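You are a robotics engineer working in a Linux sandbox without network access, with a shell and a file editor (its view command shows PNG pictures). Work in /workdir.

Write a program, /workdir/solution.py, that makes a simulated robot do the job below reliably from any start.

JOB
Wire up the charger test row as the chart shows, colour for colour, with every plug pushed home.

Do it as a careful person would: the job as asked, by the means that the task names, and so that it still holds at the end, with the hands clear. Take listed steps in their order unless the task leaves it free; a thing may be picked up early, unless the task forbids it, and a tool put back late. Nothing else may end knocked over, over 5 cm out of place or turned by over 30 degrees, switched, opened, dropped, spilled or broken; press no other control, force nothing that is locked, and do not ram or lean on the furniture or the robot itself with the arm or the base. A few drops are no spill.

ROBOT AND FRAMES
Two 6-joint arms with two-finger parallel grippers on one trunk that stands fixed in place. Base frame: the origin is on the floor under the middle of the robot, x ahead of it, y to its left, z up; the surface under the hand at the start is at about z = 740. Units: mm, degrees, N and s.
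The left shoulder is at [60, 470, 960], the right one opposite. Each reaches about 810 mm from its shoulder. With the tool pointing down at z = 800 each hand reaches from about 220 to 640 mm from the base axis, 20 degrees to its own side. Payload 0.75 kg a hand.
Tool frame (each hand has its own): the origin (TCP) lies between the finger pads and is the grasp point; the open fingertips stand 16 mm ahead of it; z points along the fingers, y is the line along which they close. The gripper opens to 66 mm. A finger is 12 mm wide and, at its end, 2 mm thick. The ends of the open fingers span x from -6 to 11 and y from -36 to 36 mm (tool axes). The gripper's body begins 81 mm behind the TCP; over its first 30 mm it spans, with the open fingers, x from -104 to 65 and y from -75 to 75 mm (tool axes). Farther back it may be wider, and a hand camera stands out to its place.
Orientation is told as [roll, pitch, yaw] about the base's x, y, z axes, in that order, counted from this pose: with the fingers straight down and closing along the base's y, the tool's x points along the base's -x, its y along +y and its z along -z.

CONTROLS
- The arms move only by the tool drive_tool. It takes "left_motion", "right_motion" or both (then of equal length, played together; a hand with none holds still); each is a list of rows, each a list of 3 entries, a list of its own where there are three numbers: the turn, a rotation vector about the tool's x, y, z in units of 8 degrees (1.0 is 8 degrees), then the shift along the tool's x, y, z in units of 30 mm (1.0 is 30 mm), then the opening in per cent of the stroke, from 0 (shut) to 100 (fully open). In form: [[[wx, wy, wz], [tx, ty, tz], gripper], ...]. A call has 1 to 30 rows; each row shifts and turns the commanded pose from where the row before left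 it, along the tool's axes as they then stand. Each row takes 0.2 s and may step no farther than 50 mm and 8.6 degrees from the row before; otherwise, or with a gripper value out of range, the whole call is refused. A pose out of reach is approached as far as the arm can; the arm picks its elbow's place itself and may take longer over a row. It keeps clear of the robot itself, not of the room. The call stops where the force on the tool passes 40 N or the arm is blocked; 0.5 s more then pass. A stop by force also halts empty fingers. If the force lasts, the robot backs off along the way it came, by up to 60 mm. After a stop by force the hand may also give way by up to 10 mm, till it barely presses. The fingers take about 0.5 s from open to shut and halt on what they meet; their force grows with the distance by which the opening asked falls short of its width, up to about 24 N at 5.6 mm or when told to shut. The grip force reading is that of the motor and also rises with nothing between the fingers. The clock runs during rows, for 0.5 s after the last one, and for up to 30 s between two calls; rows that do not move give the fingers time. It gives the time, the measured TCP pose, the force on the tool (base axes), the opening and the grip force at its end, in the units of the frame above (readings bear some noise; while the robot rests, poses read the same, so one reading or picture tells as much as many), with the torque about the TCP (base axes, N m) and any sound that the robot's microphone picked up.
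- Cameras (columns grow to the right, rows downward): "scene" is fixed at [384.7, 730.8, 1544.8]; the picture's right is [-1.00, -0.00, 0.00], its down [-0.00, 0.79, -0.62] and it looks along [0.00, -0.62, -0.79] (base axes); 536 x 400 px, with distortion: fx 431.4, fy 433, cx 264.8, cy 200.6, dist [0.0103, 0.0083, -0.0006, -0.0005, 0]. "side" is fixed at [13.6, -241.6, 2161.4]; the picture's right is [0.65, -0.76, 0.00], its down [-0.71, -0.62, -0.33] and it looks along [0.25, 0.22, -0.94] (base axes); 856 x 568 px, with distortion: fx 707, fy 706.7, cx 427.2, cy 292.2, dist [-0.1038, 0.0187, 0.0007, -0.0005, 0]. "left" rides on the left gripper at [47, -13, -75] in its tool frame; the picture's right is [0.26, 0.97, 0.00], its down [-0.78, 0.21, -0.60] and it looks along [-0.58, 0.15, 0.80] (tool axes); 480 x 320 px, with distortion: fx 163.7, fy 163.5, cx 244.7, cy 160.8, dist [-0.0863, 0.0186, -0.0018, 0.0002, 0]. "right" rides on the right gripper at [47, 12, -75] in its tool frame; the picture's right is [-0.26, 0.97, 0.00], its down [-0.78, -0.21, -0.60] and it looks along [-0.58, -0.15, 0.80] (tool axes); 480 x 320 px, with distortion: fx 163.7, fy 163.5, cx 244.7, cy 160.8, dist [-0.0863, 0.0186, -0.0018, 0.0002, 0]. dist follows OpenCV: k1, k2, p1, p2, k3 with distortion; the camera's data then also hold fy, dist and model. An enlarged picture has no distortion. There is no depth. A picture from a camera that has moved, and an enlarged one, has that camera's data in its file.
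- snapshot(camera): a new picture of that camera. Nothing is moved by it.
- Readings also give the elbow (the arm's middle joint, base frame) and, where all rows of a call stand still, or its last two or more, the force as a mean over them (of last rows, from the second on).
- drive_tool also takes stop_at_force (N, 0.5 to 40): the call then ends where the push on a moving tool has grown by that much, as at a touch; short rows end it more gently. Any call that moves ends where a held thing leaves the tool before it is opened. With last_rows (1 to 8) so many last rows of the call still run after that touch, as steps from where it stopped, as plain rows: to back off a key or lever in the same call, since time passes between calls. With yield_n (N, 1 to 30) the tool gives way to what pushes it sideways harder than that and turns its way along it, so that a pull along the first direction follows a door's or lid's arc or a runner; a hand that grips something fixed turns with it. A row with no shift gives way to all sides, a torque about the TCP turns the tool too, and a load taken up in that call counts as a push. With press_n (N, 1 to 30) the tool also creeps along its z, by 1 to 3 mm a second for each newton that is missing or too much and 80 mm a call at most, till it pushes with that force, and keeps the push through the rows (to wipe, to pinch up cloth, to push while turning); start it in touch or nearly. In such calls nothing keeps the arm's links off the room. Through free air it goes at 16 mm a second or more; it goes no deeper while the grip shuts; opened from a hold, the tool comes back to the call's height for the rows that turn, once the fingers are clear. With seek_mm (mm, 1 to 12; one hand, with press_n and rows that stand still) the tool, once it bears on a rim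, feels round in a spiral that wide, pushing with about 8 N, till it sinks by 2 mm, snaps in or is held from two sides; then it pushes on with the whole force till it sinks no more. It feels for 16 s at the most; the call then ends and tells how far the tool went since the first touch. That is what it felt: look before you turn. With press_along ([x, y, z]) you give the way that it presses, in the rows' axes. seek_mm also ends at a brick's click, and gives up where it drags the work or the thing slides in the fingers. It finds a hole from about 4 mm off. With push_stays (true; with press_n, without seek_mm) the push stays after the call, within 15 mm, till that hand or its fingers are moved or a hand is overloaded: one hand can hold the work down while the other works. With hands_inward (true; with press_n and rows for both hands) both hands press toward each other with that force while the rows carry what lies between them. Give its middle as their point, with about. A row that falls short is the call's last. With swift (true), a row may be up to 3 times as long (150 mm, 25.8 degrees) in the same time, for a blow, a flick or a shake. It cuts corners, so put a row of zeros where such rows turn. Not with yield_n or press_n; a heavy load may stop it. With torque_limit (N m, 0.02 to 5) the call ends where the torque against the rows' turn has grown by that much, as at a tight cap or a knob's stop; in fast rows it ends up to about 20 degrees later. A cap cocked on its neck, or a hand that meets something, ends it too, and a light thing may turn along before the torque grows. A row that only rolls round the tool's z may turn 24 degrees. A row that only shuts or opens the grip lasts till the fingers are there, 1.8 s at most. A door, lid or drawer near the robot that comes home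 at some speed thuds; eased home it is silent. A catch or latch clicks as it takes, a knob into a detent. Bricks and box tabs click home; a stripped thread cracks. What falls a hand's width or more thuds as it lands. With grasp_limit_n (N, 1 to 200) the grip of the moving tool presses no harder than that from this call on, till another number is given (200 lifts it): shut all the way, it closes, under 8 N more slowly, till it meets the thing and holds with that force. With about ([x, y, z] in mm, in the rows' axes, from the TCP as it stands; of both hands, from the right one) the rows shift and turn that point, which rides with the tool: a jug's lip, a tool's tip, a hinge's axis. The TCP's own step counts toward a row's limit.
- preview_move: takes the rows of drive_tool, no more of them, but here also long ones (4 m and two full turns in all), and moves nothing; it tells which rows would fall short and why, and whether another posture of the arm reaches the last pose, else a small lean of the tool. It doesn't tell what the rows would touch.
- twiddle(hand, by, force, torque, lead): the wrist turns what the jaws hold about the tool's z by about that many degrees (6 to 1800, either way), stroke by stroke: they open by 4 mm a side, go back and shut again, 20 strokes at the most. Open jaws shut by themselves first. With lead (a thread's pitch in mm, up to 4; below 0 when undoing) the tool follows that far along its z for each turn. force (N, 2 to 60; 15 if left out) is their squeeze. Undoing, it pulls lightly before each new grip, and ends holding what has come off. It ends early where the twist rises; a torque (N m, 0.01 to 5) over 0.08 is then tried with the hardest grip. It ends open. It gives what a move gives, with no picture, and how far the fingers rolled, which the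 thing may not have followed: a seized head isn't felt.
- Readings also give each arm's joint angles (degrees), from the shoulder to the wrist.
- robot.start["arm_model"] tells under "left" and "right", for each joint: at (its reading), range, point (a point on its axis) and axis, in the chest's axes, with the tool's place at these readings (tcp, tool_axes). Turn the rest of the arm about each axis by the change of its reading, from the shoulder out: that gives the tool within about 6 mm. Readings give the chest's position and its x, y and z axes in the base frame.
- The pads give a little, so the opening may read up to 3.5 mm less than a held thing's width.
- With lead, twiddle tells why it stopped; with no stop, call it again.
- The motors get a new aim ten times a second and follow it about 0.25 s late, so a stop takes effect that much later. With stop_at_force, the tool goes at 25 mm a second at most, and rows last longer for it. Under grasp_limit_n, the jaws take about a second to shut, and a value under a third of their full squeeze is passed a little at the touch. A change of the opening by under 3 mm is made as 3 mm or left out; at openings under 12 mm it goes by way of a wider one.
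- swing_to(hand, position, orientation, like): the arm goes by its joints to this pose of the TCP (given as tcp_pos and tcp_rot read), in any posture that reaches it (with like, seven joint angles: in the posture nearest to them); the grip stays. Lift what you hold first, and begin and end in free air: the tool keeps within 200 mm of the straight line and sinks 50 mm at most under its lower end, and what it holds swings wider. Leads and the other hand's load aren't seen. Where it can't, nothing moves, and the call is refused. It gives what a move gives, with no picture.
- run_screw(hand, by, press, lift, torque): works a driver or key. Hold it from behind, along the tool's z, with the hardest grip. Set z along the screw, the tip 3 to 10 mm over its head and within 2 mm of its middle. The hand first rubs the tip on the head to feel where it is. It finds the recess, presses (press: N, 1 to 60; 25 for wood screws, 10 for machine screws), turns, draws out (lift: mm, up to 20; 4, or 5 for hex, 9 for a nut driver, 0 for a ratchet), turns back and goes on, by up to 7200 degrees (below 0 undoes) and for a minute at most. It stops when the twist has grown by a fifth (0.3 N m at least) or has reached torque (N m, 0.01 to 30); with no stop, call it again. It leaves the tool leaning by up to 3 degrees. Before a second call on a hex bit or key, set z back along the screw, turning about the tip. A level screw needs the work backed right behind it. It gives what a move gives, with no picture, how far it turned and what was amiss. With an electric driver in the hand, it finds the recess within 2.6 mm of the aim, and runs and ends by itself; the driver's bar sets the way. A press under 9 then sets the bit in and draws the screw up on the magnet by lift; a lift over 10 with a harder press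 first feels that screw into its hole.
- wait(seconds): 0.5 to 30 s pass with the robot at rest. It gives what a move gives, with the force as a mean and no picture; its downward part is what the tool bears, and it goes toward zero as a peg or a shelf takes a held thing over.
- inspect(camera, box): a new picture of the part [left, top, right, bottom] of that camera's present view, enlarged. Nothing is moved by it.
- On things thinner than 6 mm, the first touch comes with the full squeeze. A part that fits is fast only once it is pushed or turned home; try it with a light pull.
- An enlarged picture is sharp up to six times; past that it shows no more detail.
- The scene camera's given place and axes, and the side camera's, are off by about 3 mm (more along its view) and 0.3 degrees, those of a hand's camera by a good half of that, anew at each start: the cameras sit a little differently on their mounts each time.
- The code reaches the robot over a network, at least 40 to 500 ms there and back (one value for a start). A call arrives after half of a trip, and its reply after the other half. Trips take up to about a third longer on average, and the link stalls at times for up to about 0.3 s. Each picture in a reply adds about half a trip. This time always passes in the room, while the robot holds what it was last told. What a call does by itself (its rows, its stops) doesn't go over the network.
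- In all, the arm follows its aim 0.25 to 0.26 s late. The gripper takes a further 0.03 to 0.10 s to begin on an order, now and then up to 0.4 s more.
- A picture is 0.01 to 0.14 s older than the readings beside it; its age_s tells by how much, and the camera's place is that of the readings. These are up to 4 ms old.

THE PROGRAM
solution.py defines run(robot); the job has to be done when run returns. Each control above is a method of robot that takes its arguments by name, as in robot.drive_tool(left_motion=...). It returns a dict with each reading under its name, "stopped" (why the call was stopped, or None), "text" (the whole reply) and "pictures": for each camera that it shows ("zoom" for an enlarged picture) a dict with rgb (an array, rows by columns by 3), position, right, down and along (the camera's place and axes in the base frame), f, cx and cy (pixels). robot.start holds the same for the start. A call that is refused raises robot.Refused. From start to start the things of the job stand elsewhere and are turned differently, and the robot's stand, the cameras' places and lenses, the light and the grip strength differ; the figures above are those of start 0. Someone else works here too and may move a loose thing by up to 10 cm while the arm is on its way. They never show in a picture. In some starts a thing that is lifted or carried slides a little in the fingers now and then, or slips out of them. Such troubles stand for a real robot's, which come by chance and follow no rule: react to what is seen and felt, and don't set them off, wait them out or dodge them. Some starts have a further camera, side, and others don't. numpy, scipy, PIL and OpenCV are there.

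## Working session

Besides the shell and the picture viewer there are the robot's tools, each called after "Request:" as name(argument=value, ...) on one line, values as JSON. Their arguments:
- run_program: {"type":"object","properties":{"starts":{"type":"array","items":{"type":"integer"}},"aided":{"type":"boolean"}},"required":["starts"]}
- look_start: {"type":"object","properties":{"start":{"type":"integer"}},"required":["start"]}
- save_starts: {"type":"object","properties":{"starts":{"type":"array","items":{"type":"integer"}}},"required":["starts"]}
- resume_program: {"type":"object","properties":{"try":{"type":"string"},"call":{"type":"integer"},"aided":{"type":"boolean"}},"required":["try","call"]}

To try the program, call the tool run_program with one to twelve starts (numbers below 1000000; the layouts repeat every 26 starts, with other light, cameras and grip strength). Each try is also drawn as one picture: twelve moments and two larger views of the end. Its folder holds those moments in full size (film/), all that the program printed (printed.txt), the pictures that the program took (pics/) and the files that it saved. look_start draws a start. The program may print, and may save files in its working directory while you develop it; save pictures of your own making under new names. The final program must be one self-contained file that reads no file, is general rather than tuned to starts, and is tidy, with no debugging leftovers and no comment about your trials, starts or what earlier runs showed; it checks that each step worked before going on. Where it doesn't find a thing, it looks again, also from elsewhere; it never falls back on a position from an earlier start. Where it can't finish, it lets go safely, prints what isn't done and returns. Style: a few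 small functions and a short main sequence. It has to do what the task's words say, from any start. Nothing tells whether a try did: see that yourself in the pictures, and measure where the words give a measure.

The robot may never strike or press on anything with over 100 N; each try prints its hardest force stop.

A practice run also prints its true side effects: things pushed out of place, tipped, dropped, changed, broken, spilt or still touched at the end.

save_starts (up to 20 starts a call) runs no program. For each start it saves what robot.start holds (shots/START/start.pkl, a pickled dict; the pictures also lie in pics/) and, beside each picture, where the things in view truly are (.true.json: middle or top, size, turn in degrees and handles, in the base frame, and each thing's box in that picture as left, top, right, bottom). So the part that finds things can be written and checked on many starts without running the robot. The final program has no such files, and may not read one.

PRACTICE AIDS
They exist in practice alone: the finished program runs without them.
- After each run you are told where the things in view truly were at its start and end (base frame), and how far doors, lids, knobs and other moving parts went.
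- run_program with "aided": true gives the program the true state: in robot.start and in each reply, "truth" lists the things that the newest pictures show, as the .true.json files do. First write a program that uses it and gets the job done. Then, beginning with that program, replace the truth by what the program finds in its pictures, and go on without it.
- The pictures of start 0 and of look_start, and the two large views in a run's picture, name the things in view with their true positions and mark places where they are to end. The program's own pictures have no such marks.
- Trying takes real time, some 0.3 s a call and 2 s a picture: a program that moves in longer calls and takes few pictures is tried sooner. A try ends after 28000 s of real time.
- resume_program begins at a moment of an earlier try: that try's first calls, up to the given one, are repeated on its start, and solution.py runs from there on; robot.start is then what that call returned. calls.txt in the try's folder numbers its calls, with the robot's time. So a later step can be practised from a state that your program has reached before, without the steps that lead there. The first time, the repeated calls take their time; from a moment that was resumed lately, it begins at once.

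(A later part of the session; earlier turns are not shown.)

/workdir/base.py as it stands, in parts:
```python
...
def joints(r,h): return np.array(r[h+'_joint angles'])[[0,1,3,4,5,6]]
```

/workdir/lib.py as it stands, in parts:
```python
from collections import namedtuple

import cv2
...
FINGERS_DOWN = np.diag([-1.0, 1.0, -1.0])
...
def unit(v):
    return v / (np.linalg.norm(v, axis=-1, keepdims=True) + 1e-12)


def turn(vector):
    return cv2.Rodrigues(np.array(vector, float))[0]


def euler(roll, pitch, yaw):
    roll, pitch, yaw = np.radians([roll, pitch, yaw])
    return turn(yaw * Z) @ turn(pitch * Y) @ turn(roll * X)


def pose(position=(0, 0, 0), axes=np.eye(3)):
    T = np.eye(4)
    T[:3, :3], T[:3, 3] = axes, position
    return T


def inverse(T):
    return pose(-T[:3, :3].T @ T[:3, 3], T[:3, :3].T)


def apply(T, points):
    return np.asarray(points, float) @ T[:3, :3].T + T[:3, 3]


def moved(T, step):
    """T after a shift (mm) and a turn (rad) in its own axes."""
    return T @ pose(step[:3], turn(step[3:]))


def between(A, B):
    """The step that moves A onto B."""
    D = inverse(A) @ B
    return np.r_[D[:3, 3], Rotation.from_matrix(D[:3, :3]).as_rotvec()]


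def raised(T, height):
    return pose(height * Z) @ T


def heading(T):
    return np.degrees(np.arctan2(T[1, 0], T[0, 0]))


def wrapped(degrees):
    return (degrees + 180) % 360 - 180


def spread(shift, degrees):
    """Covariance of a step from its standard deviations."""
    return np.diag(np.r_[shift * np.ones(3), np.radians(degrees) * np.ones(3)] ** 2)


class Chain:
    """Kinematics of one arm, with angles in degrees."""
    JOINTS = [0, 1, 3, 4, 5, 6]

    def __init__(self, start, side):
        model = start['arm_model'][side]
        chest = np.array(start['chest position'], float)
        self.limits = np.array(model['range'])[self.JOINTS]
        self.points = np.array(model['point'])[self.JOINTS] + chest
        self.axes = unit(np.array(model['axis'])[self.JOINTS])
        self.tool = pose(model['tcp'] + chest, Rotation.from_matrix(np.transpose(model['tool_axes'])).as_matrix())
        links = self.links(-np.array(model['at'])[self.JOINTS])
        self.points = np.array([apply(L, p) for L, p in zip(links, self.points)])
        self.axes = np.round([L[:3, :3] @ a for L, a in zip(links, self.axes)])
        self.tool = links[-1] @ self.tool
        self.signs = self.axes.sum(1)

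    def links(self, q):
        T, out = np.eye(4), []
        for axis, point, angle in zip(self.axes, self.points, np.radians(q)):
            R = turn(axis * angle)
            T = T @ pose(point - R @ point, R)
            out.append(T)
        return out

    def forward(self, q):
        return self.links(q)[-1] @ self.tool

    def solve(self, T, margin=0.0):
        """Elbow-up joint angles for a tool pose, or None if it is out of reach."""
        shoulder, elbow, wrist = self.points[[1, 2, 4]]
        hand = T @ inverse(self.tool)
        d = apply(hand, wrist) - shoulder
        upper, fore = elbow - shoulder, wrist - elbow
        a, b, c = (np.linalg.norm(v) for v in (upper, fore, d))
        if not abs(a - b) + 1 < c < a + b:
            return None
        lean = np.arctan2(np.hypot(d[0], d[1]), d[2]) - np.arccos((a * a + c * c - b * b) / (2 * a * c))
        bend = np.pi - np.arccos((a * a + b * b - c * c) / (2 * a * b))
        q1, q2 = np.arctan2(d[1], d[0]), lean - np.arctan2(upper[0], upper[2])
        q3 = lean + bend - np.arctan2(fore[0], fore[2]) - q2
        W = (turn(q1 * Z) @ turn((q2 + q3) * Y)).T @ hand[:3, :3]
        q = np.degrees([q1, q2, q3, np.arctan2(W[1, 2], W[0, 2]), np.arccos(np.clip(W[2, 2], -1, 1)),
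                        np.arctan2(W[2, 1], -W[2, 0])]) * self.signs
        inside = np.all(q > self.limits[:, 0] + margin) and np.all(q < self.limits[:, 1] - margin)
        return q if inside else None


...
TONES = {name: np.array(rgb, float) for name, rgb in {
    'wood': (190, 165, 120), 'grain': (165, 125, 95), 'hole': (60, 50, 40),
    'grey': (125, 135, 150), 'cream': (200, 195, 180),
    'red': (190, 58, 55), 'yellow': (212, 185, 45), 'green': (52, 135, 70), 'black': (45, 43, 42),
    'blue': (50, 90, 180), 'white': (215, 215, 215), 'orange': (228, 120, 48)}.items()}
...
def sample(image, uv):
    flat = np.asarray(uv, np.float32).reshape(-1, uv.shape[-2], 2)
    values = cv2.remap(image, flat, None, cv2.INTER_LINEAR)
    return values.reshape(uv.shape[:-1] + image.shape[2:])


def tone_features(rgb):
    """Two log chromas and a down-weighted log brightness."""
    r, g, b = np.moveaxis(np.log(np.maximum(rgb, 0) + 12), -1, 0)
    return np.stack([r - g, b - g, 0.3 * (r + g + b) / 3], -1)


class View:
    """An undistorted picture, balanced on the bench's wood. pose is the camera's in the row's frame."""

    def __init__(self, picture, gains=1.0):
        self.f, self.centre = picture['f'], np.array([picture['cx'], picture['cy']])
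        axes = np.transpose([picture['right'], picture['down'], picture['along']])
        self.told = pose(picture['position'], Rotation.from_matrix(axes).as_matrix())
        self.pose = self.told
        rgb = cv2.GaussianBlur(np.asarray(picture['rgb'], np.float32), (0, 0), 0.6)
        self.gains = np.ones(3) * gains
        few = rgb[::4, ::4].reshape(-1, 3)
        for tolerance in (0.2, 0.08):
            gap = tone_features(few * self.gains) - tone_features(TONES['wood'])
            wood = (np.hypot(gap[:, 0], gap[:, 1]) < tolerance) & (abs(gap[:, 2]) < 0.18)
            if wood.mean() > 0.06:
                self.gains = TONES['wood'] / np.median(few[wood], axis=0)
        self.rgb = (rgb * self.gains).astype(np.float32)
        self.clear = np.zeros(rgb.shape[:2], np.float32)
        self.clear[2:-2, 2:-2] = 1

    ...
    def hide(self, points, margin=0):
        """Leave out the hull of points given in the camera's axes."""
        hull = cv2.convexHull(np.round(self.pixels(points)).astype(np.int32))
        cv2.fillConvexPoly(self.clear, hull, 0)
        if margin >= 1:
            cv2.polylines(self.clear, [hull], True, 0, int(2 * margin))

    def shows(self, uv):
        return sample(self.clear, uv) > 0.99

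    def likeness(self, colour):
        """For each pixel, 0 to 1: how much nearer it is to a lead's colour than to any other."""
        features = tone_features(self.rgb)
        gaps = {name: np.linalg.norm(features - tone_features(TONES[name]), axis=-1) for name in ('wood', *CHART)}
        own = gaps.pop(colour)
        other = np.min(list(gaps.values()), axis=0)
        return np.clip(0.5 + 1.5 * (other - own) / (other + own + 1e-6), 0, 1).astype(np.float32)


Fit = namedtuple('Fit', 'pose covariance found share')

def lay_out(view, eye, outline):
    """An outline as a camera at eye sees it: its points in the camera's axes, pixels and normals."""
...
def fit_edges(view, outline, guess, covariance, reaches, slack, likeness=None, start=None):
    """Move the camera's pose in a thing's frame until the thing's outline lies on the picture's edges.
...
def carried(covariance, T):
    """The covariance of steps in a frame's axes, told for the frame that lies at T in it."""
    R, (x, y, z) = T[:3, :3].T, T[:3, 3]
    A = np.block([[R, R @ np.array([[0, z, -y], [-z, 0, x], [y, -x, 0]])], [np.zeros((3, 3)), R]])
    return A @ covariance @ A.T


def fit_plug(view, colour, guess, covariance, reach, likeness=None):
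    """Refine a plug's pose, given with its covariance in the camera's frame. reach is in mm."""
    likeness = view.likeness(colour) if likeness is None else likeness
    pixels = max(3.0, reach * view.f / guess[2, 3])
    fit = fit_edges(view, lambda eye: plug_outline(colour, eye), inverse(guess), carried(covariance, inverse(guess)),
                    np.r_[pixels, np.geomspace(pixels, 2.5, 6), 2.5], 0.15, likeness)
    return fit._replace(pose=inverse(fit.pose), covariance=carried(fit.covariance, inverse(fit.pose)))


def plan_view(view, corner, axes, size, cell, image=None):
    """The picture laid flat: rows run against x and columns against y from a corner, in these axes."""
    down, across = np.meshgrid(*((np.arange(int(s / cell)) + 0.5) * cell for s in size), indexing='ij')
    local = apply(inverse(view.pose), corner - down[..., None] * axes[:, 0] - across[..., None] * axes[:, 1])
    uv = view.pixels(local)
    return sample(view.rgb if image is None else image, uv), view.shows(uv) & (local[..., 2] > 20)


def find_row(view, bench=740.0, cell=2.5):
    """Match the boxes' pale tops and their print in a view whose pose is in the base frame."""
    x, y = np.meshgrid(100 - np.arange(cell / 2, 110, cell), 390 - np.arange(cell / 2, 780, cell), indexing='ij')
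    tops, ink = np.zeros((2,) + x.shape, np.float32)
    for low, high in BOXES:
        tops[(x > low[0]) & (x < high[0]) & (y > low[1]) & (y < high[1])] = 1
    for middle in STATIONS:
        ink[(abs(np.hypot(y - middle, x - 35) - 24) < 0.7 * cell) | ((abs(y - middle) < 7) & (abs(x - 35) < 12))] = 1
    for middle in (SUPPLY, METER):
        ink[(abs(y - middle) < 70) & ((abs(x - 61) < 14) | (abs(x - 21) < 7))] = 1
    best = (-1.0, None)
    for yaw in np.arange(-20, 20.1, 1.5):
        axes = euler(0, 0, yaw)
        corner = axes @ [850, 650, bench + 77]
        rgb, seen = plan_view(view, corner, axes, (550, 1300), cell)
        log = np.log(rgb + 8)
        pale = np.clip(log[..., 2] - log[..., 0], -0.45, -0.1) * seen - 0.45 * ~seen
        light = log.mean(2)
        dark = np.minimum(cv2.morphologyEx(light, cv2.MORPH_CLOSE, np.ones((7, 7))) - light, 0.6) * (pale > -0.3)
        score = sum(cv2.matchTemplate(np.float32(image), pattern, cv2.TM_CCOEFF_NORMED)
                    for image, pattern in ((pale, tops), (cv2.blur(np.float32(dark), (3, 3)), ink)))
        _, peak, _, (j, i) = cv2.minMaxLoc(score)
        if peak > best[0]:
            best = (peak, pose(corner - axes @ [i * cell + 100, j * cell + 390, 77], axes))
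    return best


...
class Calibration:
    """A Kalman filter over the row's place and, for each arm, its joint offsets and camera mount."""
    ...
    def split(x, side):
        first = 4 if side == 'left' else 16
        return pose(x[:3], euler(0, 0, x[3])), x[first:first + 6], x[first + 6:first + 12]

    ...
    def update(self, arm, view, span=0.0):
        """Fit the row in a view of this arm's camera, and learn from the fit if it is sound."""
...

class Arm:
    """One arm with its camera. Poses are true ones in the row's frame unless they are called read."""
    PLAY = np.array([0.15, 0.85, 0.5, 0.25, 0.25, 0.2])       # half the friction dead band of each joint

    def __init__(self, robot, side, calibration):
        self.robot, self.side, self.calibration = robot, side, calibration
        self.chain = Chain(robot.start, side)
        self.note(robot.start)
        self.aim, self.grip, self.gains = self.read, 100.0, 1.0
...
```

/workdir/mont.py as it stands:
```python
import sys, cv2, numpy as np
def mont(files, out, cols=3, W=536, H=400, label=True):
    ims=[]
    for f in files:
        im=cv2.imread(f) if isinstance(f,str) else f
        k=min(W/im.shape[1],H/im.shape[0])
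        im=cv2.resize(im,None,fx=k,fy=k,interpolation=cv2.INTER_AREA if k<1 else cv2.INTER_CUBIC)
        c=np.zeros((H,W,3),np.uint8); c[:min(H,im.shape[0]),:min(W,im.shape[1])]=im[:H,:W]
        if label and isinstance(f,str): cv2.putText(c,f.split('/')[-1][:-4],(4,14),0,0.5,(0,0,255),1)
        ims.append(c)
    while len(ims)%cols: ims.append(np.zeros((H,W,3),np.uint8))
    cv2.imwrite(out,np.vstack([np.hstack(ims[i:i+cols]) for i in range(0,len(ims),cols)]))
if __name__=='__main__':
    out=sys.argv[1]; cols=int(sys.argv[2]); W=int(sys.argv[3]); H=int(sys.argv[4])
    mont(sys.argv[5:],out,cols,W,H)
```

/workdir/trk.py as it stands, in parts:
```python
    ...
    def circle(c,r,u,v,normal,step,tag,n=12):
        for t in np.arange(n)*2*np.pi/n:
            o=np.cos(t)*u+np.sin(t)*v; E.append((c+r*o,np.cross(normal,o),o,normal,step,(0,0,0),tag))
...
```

```bash
cd /workdir && python3 - <<'EOF'
from lib import *
st=pickle.load(open('shots/3/start.pkl','rb'))
print(st['arm_model']['left']['range'],st['arm_model']['right']['range']); ch=Chain(st,'left'); print(ch.points,ch.axes,ch.signs,ch.tool)
for s in range(0,26,3):
    t=pickle.load(open(f'shots/{s}/start.pkl','rb')); print(s,t['chest position'],t['left_tcp_pos'],t['pictures']['scene']['position'],t['pictures']['side']['position'])
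a=st['pictures']['side']['rgb'][:,:,::-1]; b=st['pictures']['scene']['rgb'][:,:,::-1]
from mont import mont
mont([np.ascontiguousarray(a),np.ascontiguousarray(b)],'m.png',2,856,600)
EOF
```

```text
[[-175.0, 175.0], [-104.0, 70.0], [0.0, 0.0], [2.0, 178.0], [-175.0, 175.0], [-105.0, 126.0], [-175.0, 175.0]] [[-175.0, 175.0], [-104.0, 70.0], [0.0, 0.0], [2.0, 178.0], [-175.0, 175.0], [-105.0, 126.0], [-175.0, 175.0]]
[[  60.1   469.9   912.1 ]
 [  60.1   469.9   960.2 ]
 [ 119.62  469.88 1260.18]
 [ 119.64  469.95 1460.19]
 [ 119.62  469.89 1560.27]
 [ 119.7   469.87 1665.09]] [[ 0.  0. -1.]
 [ 0.  1.  0.]
 [ 0.  1. -0.]
 [-0.  0. -1.]
 [ 0.  1.  0.]
 [-0.  0. -1.]] [-1.  1.  1. -1.  1. -1.] [[   1.      0.     -0.    119.64]
 [  -0.      1.     -0.    469.84]
 [   0.      0.      1.   1760.  ]
 [   0.      0.      0.      1.  ]]
0 [-0.0, 0.0, 960.1] [273.5, 96.2, 1069.8] [ 384.7  730.8 1544.8] [  13.6 -241.6 2161.4]
3 [0.1, -0.1, 960.2] [285.7, 48.6, 1047.3] [  -7.3 -898.8 1139.8] [ 589.9 -200.3 1825.5]
6 [-0.1, -0.0, 959.9] [283.5, 61.8, 1060.0] [ 220.2  729.7 1461.5] [-156.7  -48.3 2150.6]
9 [0.2, 0.1, 960.0] [385.8, 279.5, 1006.9] [ 632.5  860.6 1450.6] [ -10.   254.  2169.6]
12 [-0.1, 0.0, 960.0] [318.9, 154.9, 1062.0] [  92.9 1152.4 1567. ] [ 279.7  334.5 1854.2]
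15 [-0.0, -0.0, 959.9] [343.5, 86.7, 1014.0] [ 552.6  480.5 1695.6] [  82.4  252.  2177.1]
18 [-0.0, 0.1, 960.0] [336.7, 107.6, 983.8] [ 590.2  637.4 1478. ] [ 201.7  158.9 1815.2]
21 [-0.2, -0.1, 960.1] [302.0, 184.9, 1107.8] [ 244.9  689.3 1630.6] [ 519.6  179.2 1862.4]
24 [-0.1, 0.2, 959.9] [276.3, 87.3, 1062.8] [ 651.   641.8 1592.8] [ -71.8   98.9 2169.1]
```

View /workdir/m.png

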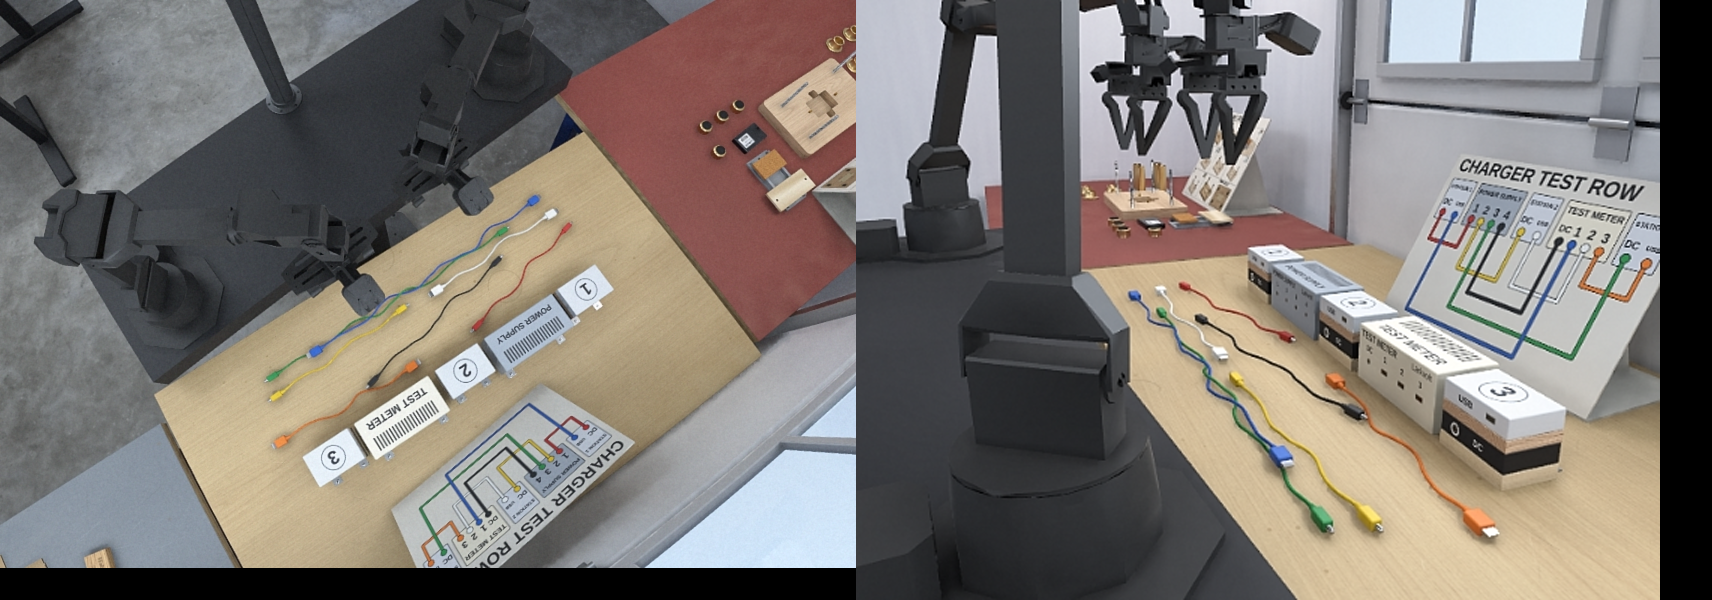

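```bash
cd /workdir && python3 - <<'EOF'
from lib import *
st=pickle.load(open('shots/3/start.pkl','rb'))
def ray(p,uv):
    K=np.array([[p['f'],0,p['cx']],[0,p.get('fy',p['f']),p['cy']],[0,0,1]]); n=cv2.undistortPoints(np.array([[uv]],float),K,np.array(p['dist'],float))[0,0]
    return np.array(p['position']),n[0]*np.array(p['right'])+n[1]*np.array(p['down'])+np.array(p['along'])
side,scene=st['pictures']['side'],st['pictures']['scene']
for z in (740,780,800,820,840):
    out=[]
    for p,uv in ((side,(163,383)),(side,(570,68)),(side,(100,268)),(scene,((1090-856)/1.5,290/1.5)),(scene,((1310-856)/1.5,598/1.5))):
        o,d=ray(p,uv); out.append((o+d*(z-o[2])/d[2])[:2].round())
    print(z,out)
for uv in ((155,392),(556,95),(760,352),(250,567)):
    o,d=ray(side,uv); print('table',(o+d*(740-o[2])/d[2]))
# plan views of all starts' hand pictures near the stand
import json
for s in range(26):
    T=json.load(open(f'shots/{s}/pics/000_side.true.json')) if 0 else None
import glob; print(glob.glob('shots/3/*')+glob.glob('shots/3/pics/*'))
EOF
```

```text
740 [array([ 157., -624.]), array([123., 680.]), array([-185., -608.]), array([292., 416.]), array([ 242., -493.])]
780 [array([ 173., -608.]), array([140., 648.]), array([-157., -593.]), array([262., 284.]), array([ 217., -533.])]
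800 [array([ 181., -600.]), array([149., 632.]), array([-142., -585.]), array([247., 218.]), array([ 205., -554.])]
820 [array([ 189., -592.]), array([157., 615.]), array([-128., -578.]), array([232., 153.]), array([ 192., -574.])]
840 [array([ 197., -585.]), array([166., 599.]), array([-114., -570.]), array([217.,  87.]), array([ 180., -594.])]
table [ 162.13 -649.61  740.  ]
table [163.33 587.01 740.  ]
table [976.34 496.61 740.  ]
table [ 598.47 -685.4   740.  ]
['shots/3/start.pkl', 'shots/3/pics', 'shots/3/pics/000_scene.png', 'shots/3/pics/000_left.json', 'shots/3/pics/000_left.png', 'shots/3/pics/000_side.true.json', 'shots/3/pics/000_scene.json', 'shots/3/pics/000_scene.true.json', 'shots/3/pics/000_right.true.json', 'shots/3/pics/000_right.png', 'shots/3/pics/000_left.true.json', 'shots/3/pics/000_side.json', 'shots/3/pics/000_right.json', 'shots/3/pics/000_side.png']
```

```bash
cd /workdir && cat >> lib.py <<'EOF'
def undist(p):
    K=np.array([[p['f'],0,p['cx']],[0,p.get('fy',p['f']),p['cy']],[0,0,1]]); K2=K.copy(); K2[1,1]=p['f']
    q=dict(p); q['rgb']=cv2.undistort(p['rgb'],K,np.array(p['dist'],float),None,K2); return q
EOF
python3 - <<'EOF'
from lib import *
rows=[]
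for s in range(26):
    st=pickle.load(open(f'shots/{s}/start.pkl','rb'))
    for c in ('side','scene'):
        v=View(undist(st['pictures'][c])); rgb,seen=plan_view(v,np.array([450,550,740.]),np.eye(3),(400,1100),2)
        wood=np.linalg.norm(tone_features(rgb)-tone_features(TONES['wood']),axis=2)<0.15
        last=np.array([np.flatnonzero(w).max() if w.any() else -1 for w in (cv2.morphologyEx(wood.astype(np.uint8),cv2.MORPH_OPEN,np.ones((3,3))).T)]); x=450-2*last[last>0]
        rows.append((s,c,*v.told[:3,3].round(),*np.percentile(x,[10,25,50])))
for r in sorted(rows,key=lambda r:r[2]): print(*r)
EOF
```

```text
22 side -230.0 1374.0 1790.0 216.0 228.0 264.0
6 side -157.0 -48.0 2151.0 202.0 202.0 204.0
20 side -104.0 -118.0 2165.0 196.0 204.0 232.0
24 side -72.0 99.0 2169.0 192.0 200.0 228.0
13 scene -11.0 -815.0 1307.0 210.0 212.0 246.0
9 side -10.0 254.0 2170.0 198.0 198.0 226.0
3 scene -7.0 -899.0 1140.0 234.0 234.0 258.0
16 scene -3.0 -880.0 1397.0 214.0 214.0 216.0
0 side 14.0 -242.0 2161.0 206.0 218.5 240.0
22 scene 58.0 798.0 1406.0 240.0 252.0 276.0
1 side 62.0 1313.0 1962.0 188.0 188.0 204.0
19 side 66.0 40.0 1854.0 184.0 200.0 228.0
15 side 82.0 252.0 2177.0 182.0 184.0 184.0
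12 scene 93.0 1152.0 1567.0 226.0 240.0 268.0
7 scene 106.0 -888.0 1085.0 204.0 206.0 230.0
17 side 112.0 241.0 2223.0 182.0 200.0 228.0
13 side 138.0 -49.0 1853.0 188.0 206.0 236.0
2 side 139.0 267.0 1810.0 184.0 184.0 186.0
23 side 142.0 172.0 1840.0 186.0 202.0 232.0
14 side 151.0 245.0 2204.0 244.0 256.0 280.0
25 side 174.0 277.0 1779.0 178.0 196.0 224.0
8 side 178.0 410.0 2172.0 186.0 202.0 248.0
16 side 181.0 105.0 1888.0 178.0 178.0 186.0
7 side 196.0 71.0 1909.0 196.0 208.0 232.0
18 side 202.0 159.0 1815.0 180.0 180.0 182.0
6 scene 220.0 730.0 1462.0 170.0 170.0 177.0
4 scene 231.0 813.0 1403.0 192.0 208.0 234.0
10 scene 232.0 332.0 1848.0 182.0 184.0 186.0
14 scene 238.0 -645.0 1509.0 238.0 252.0 276.0
21 scene 245.0 689.0 1631.0 176.0 176.0 196.0
20 scene 265.0 639.0 1498.0 192.0 240.0 252.0
5 side 273.0 188.0 1870.0 182.0 200.0 228.0
12 side 280.0 334.0 1854.0 238.0 254.0 296.0
11 scene 307.0 1018.0 1074.0 162.0 162.0 180.0
8 scene 310.0 803.0 1463.0 182.0 200.0 226.0
2 scene 316.0 774.0 1463.0 180.0 182.0 188.0
17 scene 329.0 794.0 1486.0 178.0 194.0 222.0
23 scene 366.0 755.0 1451.0 184.0 200.0 228.0
0 scene 385.0 731.0 1545.0 208.0 215.5 228.0
25 scene 424.0 744.0 1449.0 184.0 200.0 226.0
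1 scene 454.0 -728.0 1506.0 168.0 170.0 178.0
5 scene 488.0 1127.0 1687.0 192.0 210.0 238.0
21 side 520.0 179.0 1862.0 170.0 170.0 208.0
10 side 540.0 -72.0 2189.0 168.0 170.0 188.0
4 side 547.0 -38.0 1868.0 179.8 196.0 265.0
15 scene 553.0 480.0 1696.0 164.0 170.0 200.0
19 scene 568.0 503.0 1710.0 188.0 216.0 244.0
11 side 572.0 -71.0 1858.0 166.0 168.0 183.0
3 side 590.0 -200.0 1826.0 188.0 204.0 238.0
18 scene 590.0 637.0 1478.0 168.0 180.0 200.0
9 scene 632.0 861.0 1451.0 214.0 226.0 244.0
24 scene 651.0 642.0 1593.0 184.0 202.0 232.0
```

```bash
cd /workdir && python3 - <<'EOF'
from lib import *
import json
R=pickle.load(open('rows.pkl','rb')); print(type(R), R[0] if not isinstance(R,dict) else list(R.items())[0])
for s in range(26):
    seen={}
    for c in ('side','scene','left','right'):
        T=json.load(open(f'shots/{s}/pics/000_{c}.true.json')); T=T['things'] if isinstance(T,dict) else T
        for t in T:
            if t['name'].endswith('plug'): seen[(t['name'],tuple(t['centre']))]=t
    r=R[s]; row=r if np.shape(r)==(4,4) else pose([r[0],r[1],740],euler(0,0,r[2]))
    out=[]
    for (n,c),t in seen.items():
        p=apply(inverse(row),c)
        if c[0]<262 or (p[0]>-70 and abs(p[1])<400) or c[2]>747: out.append(f"{n[:-5]} b({c[0]:.0f},{c[1]:.0f},{c[2]-740:.0f}) r({p[0]:.0f},{p[1]:.0f}) {wrapped(t['yaw']+90):.0f}")
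    print(s,len(seen),' | '.join(out))
EOF
```

```text
<class 'dict'> (0, [(1.3687269687652588, array([529.71, -30.54, 740.  ]), np.float64(-6.0)), (1.4273148775100708, array([532.72, -25.83, 740.  ]), np.float64(-6.0))])Traceback (most recent call last):
    result = a.shape
             ^^^^^^^
AttributeError: 'list' object has no attribute 'shape'

During handling of the above exception, another exception occurred:

Traceback (most recent call last):
  File "<stdin>", line 10, in <module>
ValueError: setting an array element with a sequence. The requested array has an inhomogeneous shape after 2 dimensions. The detected shape was (2, 3) + inhomogeneous part.
```

```bash
cd /workdir && cat >> lib.py <<'EOF'
import json
def true_row(s):
    r=pickle.load(open('/workdir/rows.pkl','rb'))[s]; return pose(np.mean([k[1] for k in r],0),euler(0,0,np.mean([k[2] for k in r])))
def true_plugs(s):
    seen={}
    for c in ('side','scene','left','right'):
        T=json.load(open(f'/workdir/shots/{s}/pics/000_{c}.true.json')); T=T['things'] if isinstance(T,dict) else T
        for t in T:
            if t['name'].endswith('plug'): seen[(t['name'],tuple(t['centre']))]=t
    return list(seen.values())
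EOF
python3 - <<'EOF'
from lib import *
for s in range(26):
    row=true_row(s); out=[]; P=true_plugs(s)
    for t in P:
        c=t['centre']; p=apply(inverse(row),c)
        if c[0]<262 or (p[0]>-70 and abs(p[1])<400) or c[2]>747: out.append(f"{t['name'][:-5]} b({c[0]:.0f},{c[1]:.0f},{c[2]-740:.0f}) r({p[0]:.0f},{p[1]:.0f}) {wrapped(t['yaw']+90):.0f}")
    print(s,len(P),row[:2,3].round(),' | '.join(out))
EOF
```

```text
0 10 [531. -28.] black b(493,-252,6) r(-15,-227) -67
1 10 [480. -25.] green b(256,-423,6) r(-181,-419) -92
2 10 [484. -27.] red b(472,345,6) r(-50,369) 74 | yellow b(190,-369,6) r(-256,-371) -115 | blue b(212,-210,6) r(-251,-210) -96
3 10 [529. -74.] red b(501,17,6) r(-37,88) -82 | black b(452,-244,6) r(-59,-177) -82 | blue b(319,-302,10) r(-185,-248) -96
4 10 [530. -78.] red b(499,295,6) r(-70,368) 83 | red b(483,-30,6) r(-52,43) -86 | black b(470,-207,6) r(-46,-134) -84 | blue b(230,-363,6) r(-268,-314) -101
5 10 [535.  69.] red b(507,154,6) r(-37,81) -94 | blue b(224,-214,6) r(-280,-314) -98
6 10 [ 481. -123.] yellow b(458,-65,9) r(-29,56) 64 | green b(256,-360,6) r(-199,-259) -96 | black b(447,119,10) r(-59,238) 95 | black b(429,-276,6) r(-36,-157) -98 | blue b(198,-457,6) r(-247,-361) -96
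7 10 [532.  31.] red b(485,183,6) r(-63,146) -112 | yellow b(479,-97,6) r(-40,-133) 59
8 10 [527. -76.] black b(423,183,9) r(-131,246) 84
9 10 [534.  72.] 
10 10 [481.  66.] red b(474,464,6) r(-48,395) 78 | yellow b(186,-261,6) r(-259,-356) -115 | green b(256,-241,6) r(-191,-329) -104 | blue b(209,-167,6) r(-246,-260) -98
11 10 [476.  24.] red b(424,171,7) r(-67,141) -111 | green b(250,-308,6) r(-190,-354) -101 | blue b(182,-266,6) r(-262,-319) -98
12 10 [579. -37.] black b(567,258,6) r(-43,292) 76
13 10 [525. -83.] red b(493,24,6) r(-43,103) -97 | green b(261,-418,6) r(-228,-361) -99
14 10 [580.  75.] 
15 10 [478. -69.] black b(456,59,6) r(-35,125) 74 | blue b(260,398,6) r(-266,442) 85 | blue b(210,-231,6) r(-250,-189) -95
16 10 [ 482. -129.] red b(442,35,6) r(-57,159) -108 | green b(472,182,6) r(-42,308) 75 | blue b(257,155,6) r(-253,259) 89 | blue b(247,-476,6) r(-197,-370) -91
17 10 [524. -76.] red b(519,45,6) r(-17,120) -63 | black b(517,138,6) r(-29,213) 73
18 10 [479. -26.] red b(453,289,6) r(-58,311) 87 | red b(437,-37,6) r(-40,-15) -93 | yellow b(412,-416,6) r(-26,-394) -76 | green b(249,-277,6) r(-202,-273) -95
19 10 [528. -74.] red b(546,304,6) r(-21,378) 74 | black b(523,138,6) r(-27,211) 74 | black b(461,-254,6) r(-47,-186) -96
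20 10 [ 528. -120.] red b(532,272,6) r(-37,390) 75
21 10 [480.  20.] red b(450,107,6) r(-39,83) -95 | green b(249,-367,6) r(-189,-409) -91 | black b(446,247,6) r(-57,222) 82 | black b(404,-148,6) r(-58,-175) -96 | blue b(247,341,6) r(-265,295) 85 | blue b(192,-287,6) r(-254,-335) -95
22 10 [578.  74.] red b(537,117,6) r(-46,39) -92 | black b(402,-153,8) r(-152,-244) -106
23 10 [528. -78.] red b(535,284,6) r(-31,361) 82 | red b(487,-39,6) r(-45,35) -98 | yellow b(488,-189,6) r(-29,-114) 71
24 10 [528. -69.] red b(513,321,6) r(-56,387) 82 | black b(503,110,6) r(-44,176) 77 | blue b(258,-234,6) r(-251,-192) -92
25 10 [526. -23.] black b(523,203,6) r(-26,224) 83 | black b(473,-190,6) r(-35,-172) -98 | blue b(229,-275,6) r(-269,-282) -97
```

```bash
cd /workdir && python3 - <<'EOF'
from lib import *
S={}
img=np.full((800,800,3),40,np.uint8)
for s in range(26):
    st=pickle.load(open(f'shots/{s}/start.pkl','rb'))
    for c in ('left','right'):
        p=st['pictures'][c]; v=View(p); raw=p['rgb'].astype(float)*v.gains
        if s%4==0: print(s,c,v.gains)
        T=json.load(open(f'shots/{s}/pics/000_{c}.true.json')); T=T['things'] if isinstance(T,dict) else T
        for t in T:
            if t['name'].endswith('plug') and 'box' in t:
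                b=t['box']; u,w=int(round((b[0]+b[2])/2)),int(round((b[1]+b[3])/2))
                if 5<u<475 and 5<w<150: S.setdefault(t['name'][:-5],[]).append(raw[w,u])
        vu=View(undist(p)); vu.pose=inverse(true_row(s))@vu.told
        vu.clear[150:]=0
        rgb,seen=plan_view(vu,np.array([-50,450,6.]),np.eye(3),(170,900),2.5)
        f=tone_features(rgb[seen]); 
        for ff,col in zip(f,rgb[seen]):
            x,y=int(400+ff[0]*280),int(330-ff[1]*280)
            if 0<=x<800 and 0<=y<800: img[y,x]=np.clip(col[::-1],0,255)
for k,v in S.items():
    v=np.array(v); f=tone_features(v); print(k,len(v),np.median(v,0),np.percentile(f,[15,50,85],axis=0).T.ravel(),tone_features(TONES[k]))
for k,t in TONES.items():
    ff=tone_features(t); cv2.circle(img,(int(400+ff[0]*280),int(330-ff[1]*280)),6,(255,255,255),1); cv2.putText(img,k,(int(408+ff[0]*280),int(330-ff[1]*280)),0,0.4,(255,255,255))
cv2.imwrite('m.png',img)
EOF
```

```text
0 left [0.81 0.76 0.69]
0 right [0.84 0.77 0.69]
4 left [0.9  0.87 0.78]
4 right [1.02 0.97 0.87]
8 left [0.9  0.86 0.76]
8 right [0.99 0.96 0.86]
12 left [0.96 0.94 0.85]
12 right [1.05 1.01 0.92]
16 left [0.99 0.92 0.82]
16 right [0.97 0.89 0.76]
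20 left [1.06 1.08 1.02]
20 right [0.88 0.88 0.84]
24 left [0.89 0.86 0.79]
24 right [0.97 0.91 0.82]
red 47 [189.98  80.58  69.4 ] [ 0.68  0.78  0.92 -0.13 -0.1  -0.07  1.39  1.42  1.46] [ 1.06 -0.04  1.38]
yellow 75 [222.7  193.88  61.76] [ 0.1   0.14  0.16 -1.12 -0.98 -0.85  1.49  1.51  1.53] [ 0.13 -1.24  1.47]
green 64 [ 75.91 152.76  88.15] [-0.73 -0.63 -0.48 -0.54 -0.49 -0.43  1.39  1.42  1.47] [-0.83 -0.58  1.36]
black 84 [63.72 63.12 60.02] [-0.01  0.01  0.04 -0.07 -0.04 -0.03  1.25  1.29  1.36] [ 0.04 -0.02  1.2 ]
blue 59 [ 68.34 108.58 176.87] [-0.48 -0.42 -0.28  0.38  0.44  0.5   1.42  1.44  1.48] [-0.5   0.63  1.4 ]
```

View /workdir/m.png

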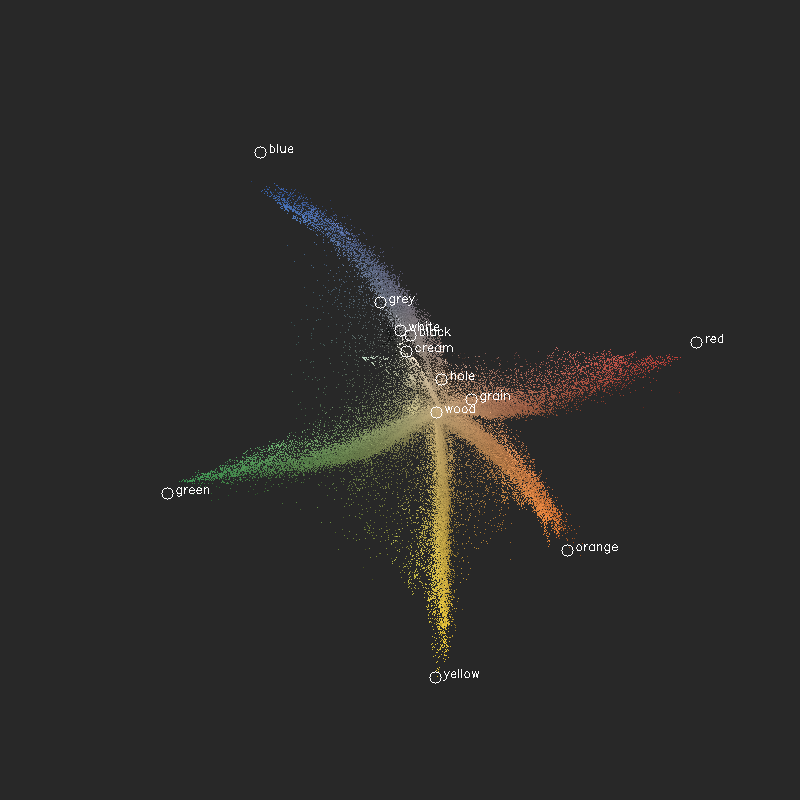

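```bash
cd /workdir && mkdir -p old && cp -r src old/src1 && cat > src/model.py <<'EOF'


# ---------------------------------------------------------------- the things of the job
# Everything is placed in the row's frame: the origin is on the bench under the middle
# of the front faces, x runs into the boxes, y to the left and z up.

PITCH = 159.5
STATIONS = (2 * PITCH, 0.0, -2 * PITCH)
SUPPLY, METER = PITCH, -PITCH
STATION_SIZE = (70.6, 53.2, 78.2)       # depth, half width, height
CASE_SIZE = (86.0, 90.3, 76.2)
BOXES = [(np.array([0, y - w, 0]), np.array([d, y + w, h]))
         for ys, (d, w, h) in ((STATIONS, STATION_SIZE), ((SUPPLY, METER), CASE_SIZE)) for y in ys]
BENCH_HEIGHT = 740.0
STAND = (np.array([-400.0, -900, 800]), np.array([181.0, 900, 832]))      # the robot's own slab, base frame


def station_dc(number):
    return 0.0, STATIONS[number - 1] + 27, 28.0


def station_usb(number):
    return 0.0, STATIONS[number - 1] - 27, 66.1


def case_socket(middle, place):
    return 0.0, middle + 100 - 40 * place, 32.0


CHART = {
    'red': (station_dc(1), case_socket(SUPPLY, 1)),
    'yellow': (case_socket(SUPPLY, 2), station_dc(2)),
    'green': (case_socket(SUPPLY, 3), station_dc(3)),
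    'black': (case_socket(SUPPLY, 4), case_socket(METER, 1)),
    'blue': (station_usb(1), case_socket(METER, 2)),
    'white': (station_usb(2), case_socket(METER, 3)),
    'orange': (case_socket(METER, 4), station_usb(3)),
}
USB = ('blue', 'white', 'orange')

# A plug's frame: the origin in the middle of its body, x toward the tip.
BODY = 13.0                             # half length of the body
TIP = 23.0


def half_size(colour):
    return np.array([BODY, 9.0 if colour in USB else 6.0, 6.0])


def seated(socket, roll=0.0):
    """The pose of a plug that is home."""
    return pose(socket - BODY * X, euler(roll, 0, 0))


TONES = {name: np.array(rgb, float) for name, rgb in {
    'wood': (190, 165, 120), 'shade': (112, 96, 68), 'grain': (165, 125, 95), 'hole': (60, 50, 40),
    'grey': (125, 135, 150), 'cream': (200, 195, 180),
    'red': (190, 66, 60), 'yellow': (216, 188, 52), 'green': (62, 142, 78), 'black': (48, 47, 46),
    'blue': (58, 98, 178), 'white': (215, 215, 213), 'orange': (228, 124, 55)}.items()}
LEADS = list(CHART)

# The hand in tool axes, as convex parts. A finger's y counts outward from its pad.
FINGER = [np.array([(s * x, y, z) for s in (1, -1) for x, y, z in part], float) for part in (
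    [(6.2, 0.8, 16.3), (6.2, 2.8, 16.3), (6, 2.5, -48), (10, 20, -16), (12, 20, -48)],
    [(12.5, 10, -20), (12.5, 20, -14), (12.5, 29, -15), (12.5, 36, -21), (12.5, 37, -32), (12.5, 5, -48)],
    [(12, 5, -40), (12, 36, -34), (14, 6, -68), (14, 40, -68)])]
HOUSING = [corners(low, high) for low, high in (
    ((-28, -75, -111), (28, 75, -81)), ((-104, -30, -130), (65, 30, -81)), ((20, -30, -90), (60, 30, -68)))]


def fingers(opening):
    return [(part + opening / 2 * Y) * [1, s, 1] for part in FINGER for s in (1, -1)]


@lru_cache
def hand_points(opening):
    return np.array([a + t * (b - a) for part in fingers(opening) + HOUSING
                     for a, b in combinations(part, 2) for t in np.linspace(0, 1, 5)])


def row_edges():
    """Points on the row's sharp edges. Each has a tangent, a direction across it, the normal
    of its face, the step in log colour across it, a side that must be unseen, and a weight."""
    edges, none = [], np.zeros(3)

    def step(a, b):
        return np.log(TONES[b] / TONES[a])

    def line(a, b, across, normal, change, gap, unseen=none, weight=1.0):
        a, b = np.array(a, float), np.array(b, float)
        count = max(2, int(np.linalg.norm(b - a) / gap))
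        for t in (np.arange(count) + 0.5) / count:
            edges.append((a + t * (b - a), unit(b - a), across, normal, change, unseen, weight))

    def ring(middle, radius, change, count):
        for angle in np.arange(count) * 2 * np.pi / count:
            out = np.cos(angle) * Y + np.sin(angle) * Z
            edges.append((middle + radius * out, np.cross(X, out), out, -X, change, none, 1.0))

    def slot(middle, change):
        for s in (1, -1):
            line(middle + 2.9 * s * Z - 6 * Y, middle + 2.9 * s * Z + 6 * Y, s * Z, -X, change, 2.5)
            line(middle + 6.7 * s * Y - 2 * Z, middle + 6.7 * s * Y + 2 * Z, s * Y, -X, change, 1.3)

    depth, half, top = STATION_SIZE
    for number, y in enumerate(STATIONS, 1):
        for z, below, above in ((17.6, 'wood', 'black'), (40.9, 'black', 'grain'), (55.8, 'grain', 'white')):
            line([0, y - half + 3, z], [0, y + half - 3, z], Z, -X, step(below, above), 6)
            for s in (1, -1):
                line([3, y + s * half, z], [depth - 3, y + s * half, z], Z, s * Y, step(below, above), 8)
        ring(station_dc(number), 7.15, step('white', 'black'), 16)
        ring(station_dc(number), 4.95, step('black', 'white'), 12)
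        slot(station_usb(number), step('hole', 'white'))
        rim = step('white', 'wood')
        for s in (1, -1):
            side = y + s * (half - 0.3)
            line([0.6, side, 20], [0.6, side, 39], s * Y, -X, step('black', 'wood'), 4, s * Y, 0.3)
            line([4, side, top - 0.5], [depth - 4, side, top - 0.5], s * Y, Z, rim, 8, s * Y, 0.3)
        line([depth - 0.5, y - half + 4, top - 0.5], [depth - 0.5, y + half - 4, top - 0.5], X, Z, rim, 8, X, 0.3)
    depth, half, top = CASE_SIZE
    for y, tone in ((SUPPLY, 'grey'), (METER, 'cream')):
        for place in (1, 2, 3, 4):
            if y == SUPPLY or place == 1:
                ring(case_socket(y, place), 3.3, step('hole', tone), 16)
            else:
                slot(case_socket(y, place), step('hole', tone))
        hue = step('wood', tone) - step('wood', tone).mean()
        line([0, y - half + 5, 0.45], [0, y + half - 5, 0.45], Z, -X, hue, 6, weight=0.4)
        for s in (1, -1):
            side = y + s * (half - 0.5)
            line([1, side, 5], [1, side, top - 5], s * Y, -X, -hue, 8, s * Y, 0.2)
    return [np.array(column, float) for column in zip(*edges)]


ROW_EDGES = row_edges()


def row_outline(eye, around=(0, 0, 0), radius=np.inf):
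    points, tangents, across, normals, steps, unseen, weights = ROW_EDGES
    sight = unit(eye - points)
    seen = ((sight * normals).sum(1) > 0.15) & ((sight * unseen).sum(1) <= 0)
    seen &= np.linalg.norm(points - around, axis=1) < radius
    for low, high in BOXES:
        seen &= ~crosses(points + 2 * normals, sight, low, high)
    return points[seen], tangents[seen], across[seen], weights[seen], steps[seen]


def plug_outline(eye, colour, rounding=2.0):
    """Points on the silhouette of a plug's rounded body and strain relief."""
    half = half_size(colour)
    core, axes, found = half - rounding, np.eye(3), []
    for k in range(3):
        i, j = (k + 1) % 3, (k + 2) % 3
        for a, b in product((1, -1), repeat=2):
            middle = a * core[i] * axes[i] + b * core[j] * axes[j]
            out = unit(np.cross(axes[k], eye - middle))
            out *= np.sign(a * out[i] + b * out[j])
            if min(a * out[i], b * out[j]) >= 0:
                found += [(middle + t * axes[k] + rounding * out, axes[k], out)
                          for t in np.linspace(-core[k], core[k], 10 if k == 0 else 8)]
    body = len(found)
    for s, x in product((1, -1), np.linspace(-22, -14.5, 5)):
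        out = s * unit(np.cross(X, eye))
        found.append((x * X + (3.9 + 0.1 * (x + BODY)) * out, unit(X + 0.1 * out), out))
    points, tangents, across = (np.array(column) for column in zip(*found))
    sight = unit(eye - points)
    relief = np.arange(len(points)) >= body
    behind = crosses(points - 60 * sight, sight, -half - 0.5, half + 0.5)
    under = crosses(points - 60 * sight, sight, np.array([-30, -3.6, -3.6]), np.array([-BODY - 1, 3.6, 3.6]))
    keep = np.where(relief, ~behind, ~under)
    return points[keep], tangents[keep], across[keep], np.where(relief, 0.5, 1.0)[keep], None
EOF
python3 - <<'EOF'
s=open('src/geo.py').read()
s=s.replace("from collections import namedtuple\n","from collections import Counter, namedtuple\nfrom functools import lru_cache, partial\nfrom itertools import combinations, product\n")
s=s.replace('''def heading(T):
    return np.degrees(np.arctan2(T[1, 0], T[0, 0]))
''','''def lying(x, y, yaw, z=6.0):
    return pose([x, y, z], euler(0, 0, yaw))


def heading(T):
    """The yaw of a frame, going by its y axis."""
    return np.degrees(np.arctan2(-T[0, 1], T[1, 1]))


def distance(a, b):
    return np.linalg.norm(np.subtract(a, b))
''')
s=s.replace('''class Chain:''','''def corners(low, high):
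    return np.array(list(product(*zip(low, high))), float)


def crosses(origins, directions, low, high):
    """Which rays pass through a box."""
    t = np.stack([low - origins, high - origins]) / np.where(abs(directions) < 1e-9, 1e-9, directions)
    enter, leave = t.min(0).max(-1), t.max(0).min(-1)
    return (enter < leave) & (leave > 0)


def gap_to(points, low, high):
    """How far the nearest of the points is outside a box."""
    return np.maximum(low - points, points - high).max(1).min(initial=np.inf)


class Chain:''')
s=s.rstrip()+'\n'
open('src/geo.py','w').write(s)
s=open('src/vision.py').read()
s=s.replace('''    def __init__(self, picture, gains=1.0):''','''    def __init__(self, picture, gains=1.0, balance=True):''')
s=s.replace("        for tolerance in (0.2, 0.08):","        for tolerance in (0.2, 0.08) if balance else ():")
s=s.replace("if wood.mean() > 0.06:","if wood.mean() > 0.1:")
old=s[s.index("        features = tone_features(self.rgb)"):s.index("Fit = namedtuple")]
s=s.replace(old,'''        gaps = tone_gaps(self.rgb)
        own, other = gaps[LEADS.index(colour)], np.delete(gaps, LEADS.index(colour), 0).min(0)
        return np.clip(0.5 + 1.5 * (other - own) / (other + own + 1e-6), 0, 1).astype(np.float32)


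''')
s=s.replace('''class View:''','''def tone_gaps(rgb):
    """How far colours are from each lead's and, last, from the bare bench's."""
    features = tone_features(rgb)
    gaps = [np.linalg.norm(features - tone_features(TONES[name]), axis=-1) for name in (*LEADS, 'wood', 'shade')]
    return np.array(gaps[:-2] + [np.minimum(*gaps[-2:])])


class View:''')
old=s[s.index("def fit_plug"):s.index("def find_row")]
s=s.replace(old,'''def fit_plug(view, colour, guess, covariance, reach):
    """Refine a plug's pose in the camera's frame. covariance is in the plug's axes, reach in mm."""
    pixels = max(3.0, reach * view.f / guess[2, 3])
    fit = fit_edges(view, partial(plug_outline, colour=colour), inverse(guess), carried(covariance, inverse(guess)),
                    np.r_[pixels, np.geomspace(pixels, 2.5, 6), 2.5], 0.15, view.likeness(colour))
    return fit._replace(pose=inverse(fit.pose), covariance=carried(fit.covariance, inverse(fit.pose)))


def grid(corner, axes, size, cell):
    """Points of a level grid: rows run against x and columns against y from a corner, in these axes."""
    down, across = np.meshgrid(*((np.arange(int(s / cell)) + 0.5) * cell for s in size), indexing='ij')
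    return corner - down[..., None] * axes[:, 0] - across[..., None] * axes[:, 1]


def colours_at(view, points):
    local = apply(inverse(view.pose), points)
    uv = view.pixels(local)
    return sample(view.rgb, uv), view.shows(uv) & (local[..., 2] > 20)


''')
s=s.replace("def find_row(view, bench=740.0, cell=2.5):","def find_row(view, cell=2.5):").replace("bench + 77","BENCH_HEIGHT + 77")
s=s.replace("plan_view(view, corner, axes, (550, 1300), cell)","colours_at(view, grid(corner, axes, (550, 1300), cell))")
s+='''

class Bench:
    """A map of the bench top in front of the row: the lead that each cell last showed."""
    CELL, CORNER, BARE = 1.5, np.array([0, 660, 6.0]), len(LEADS)
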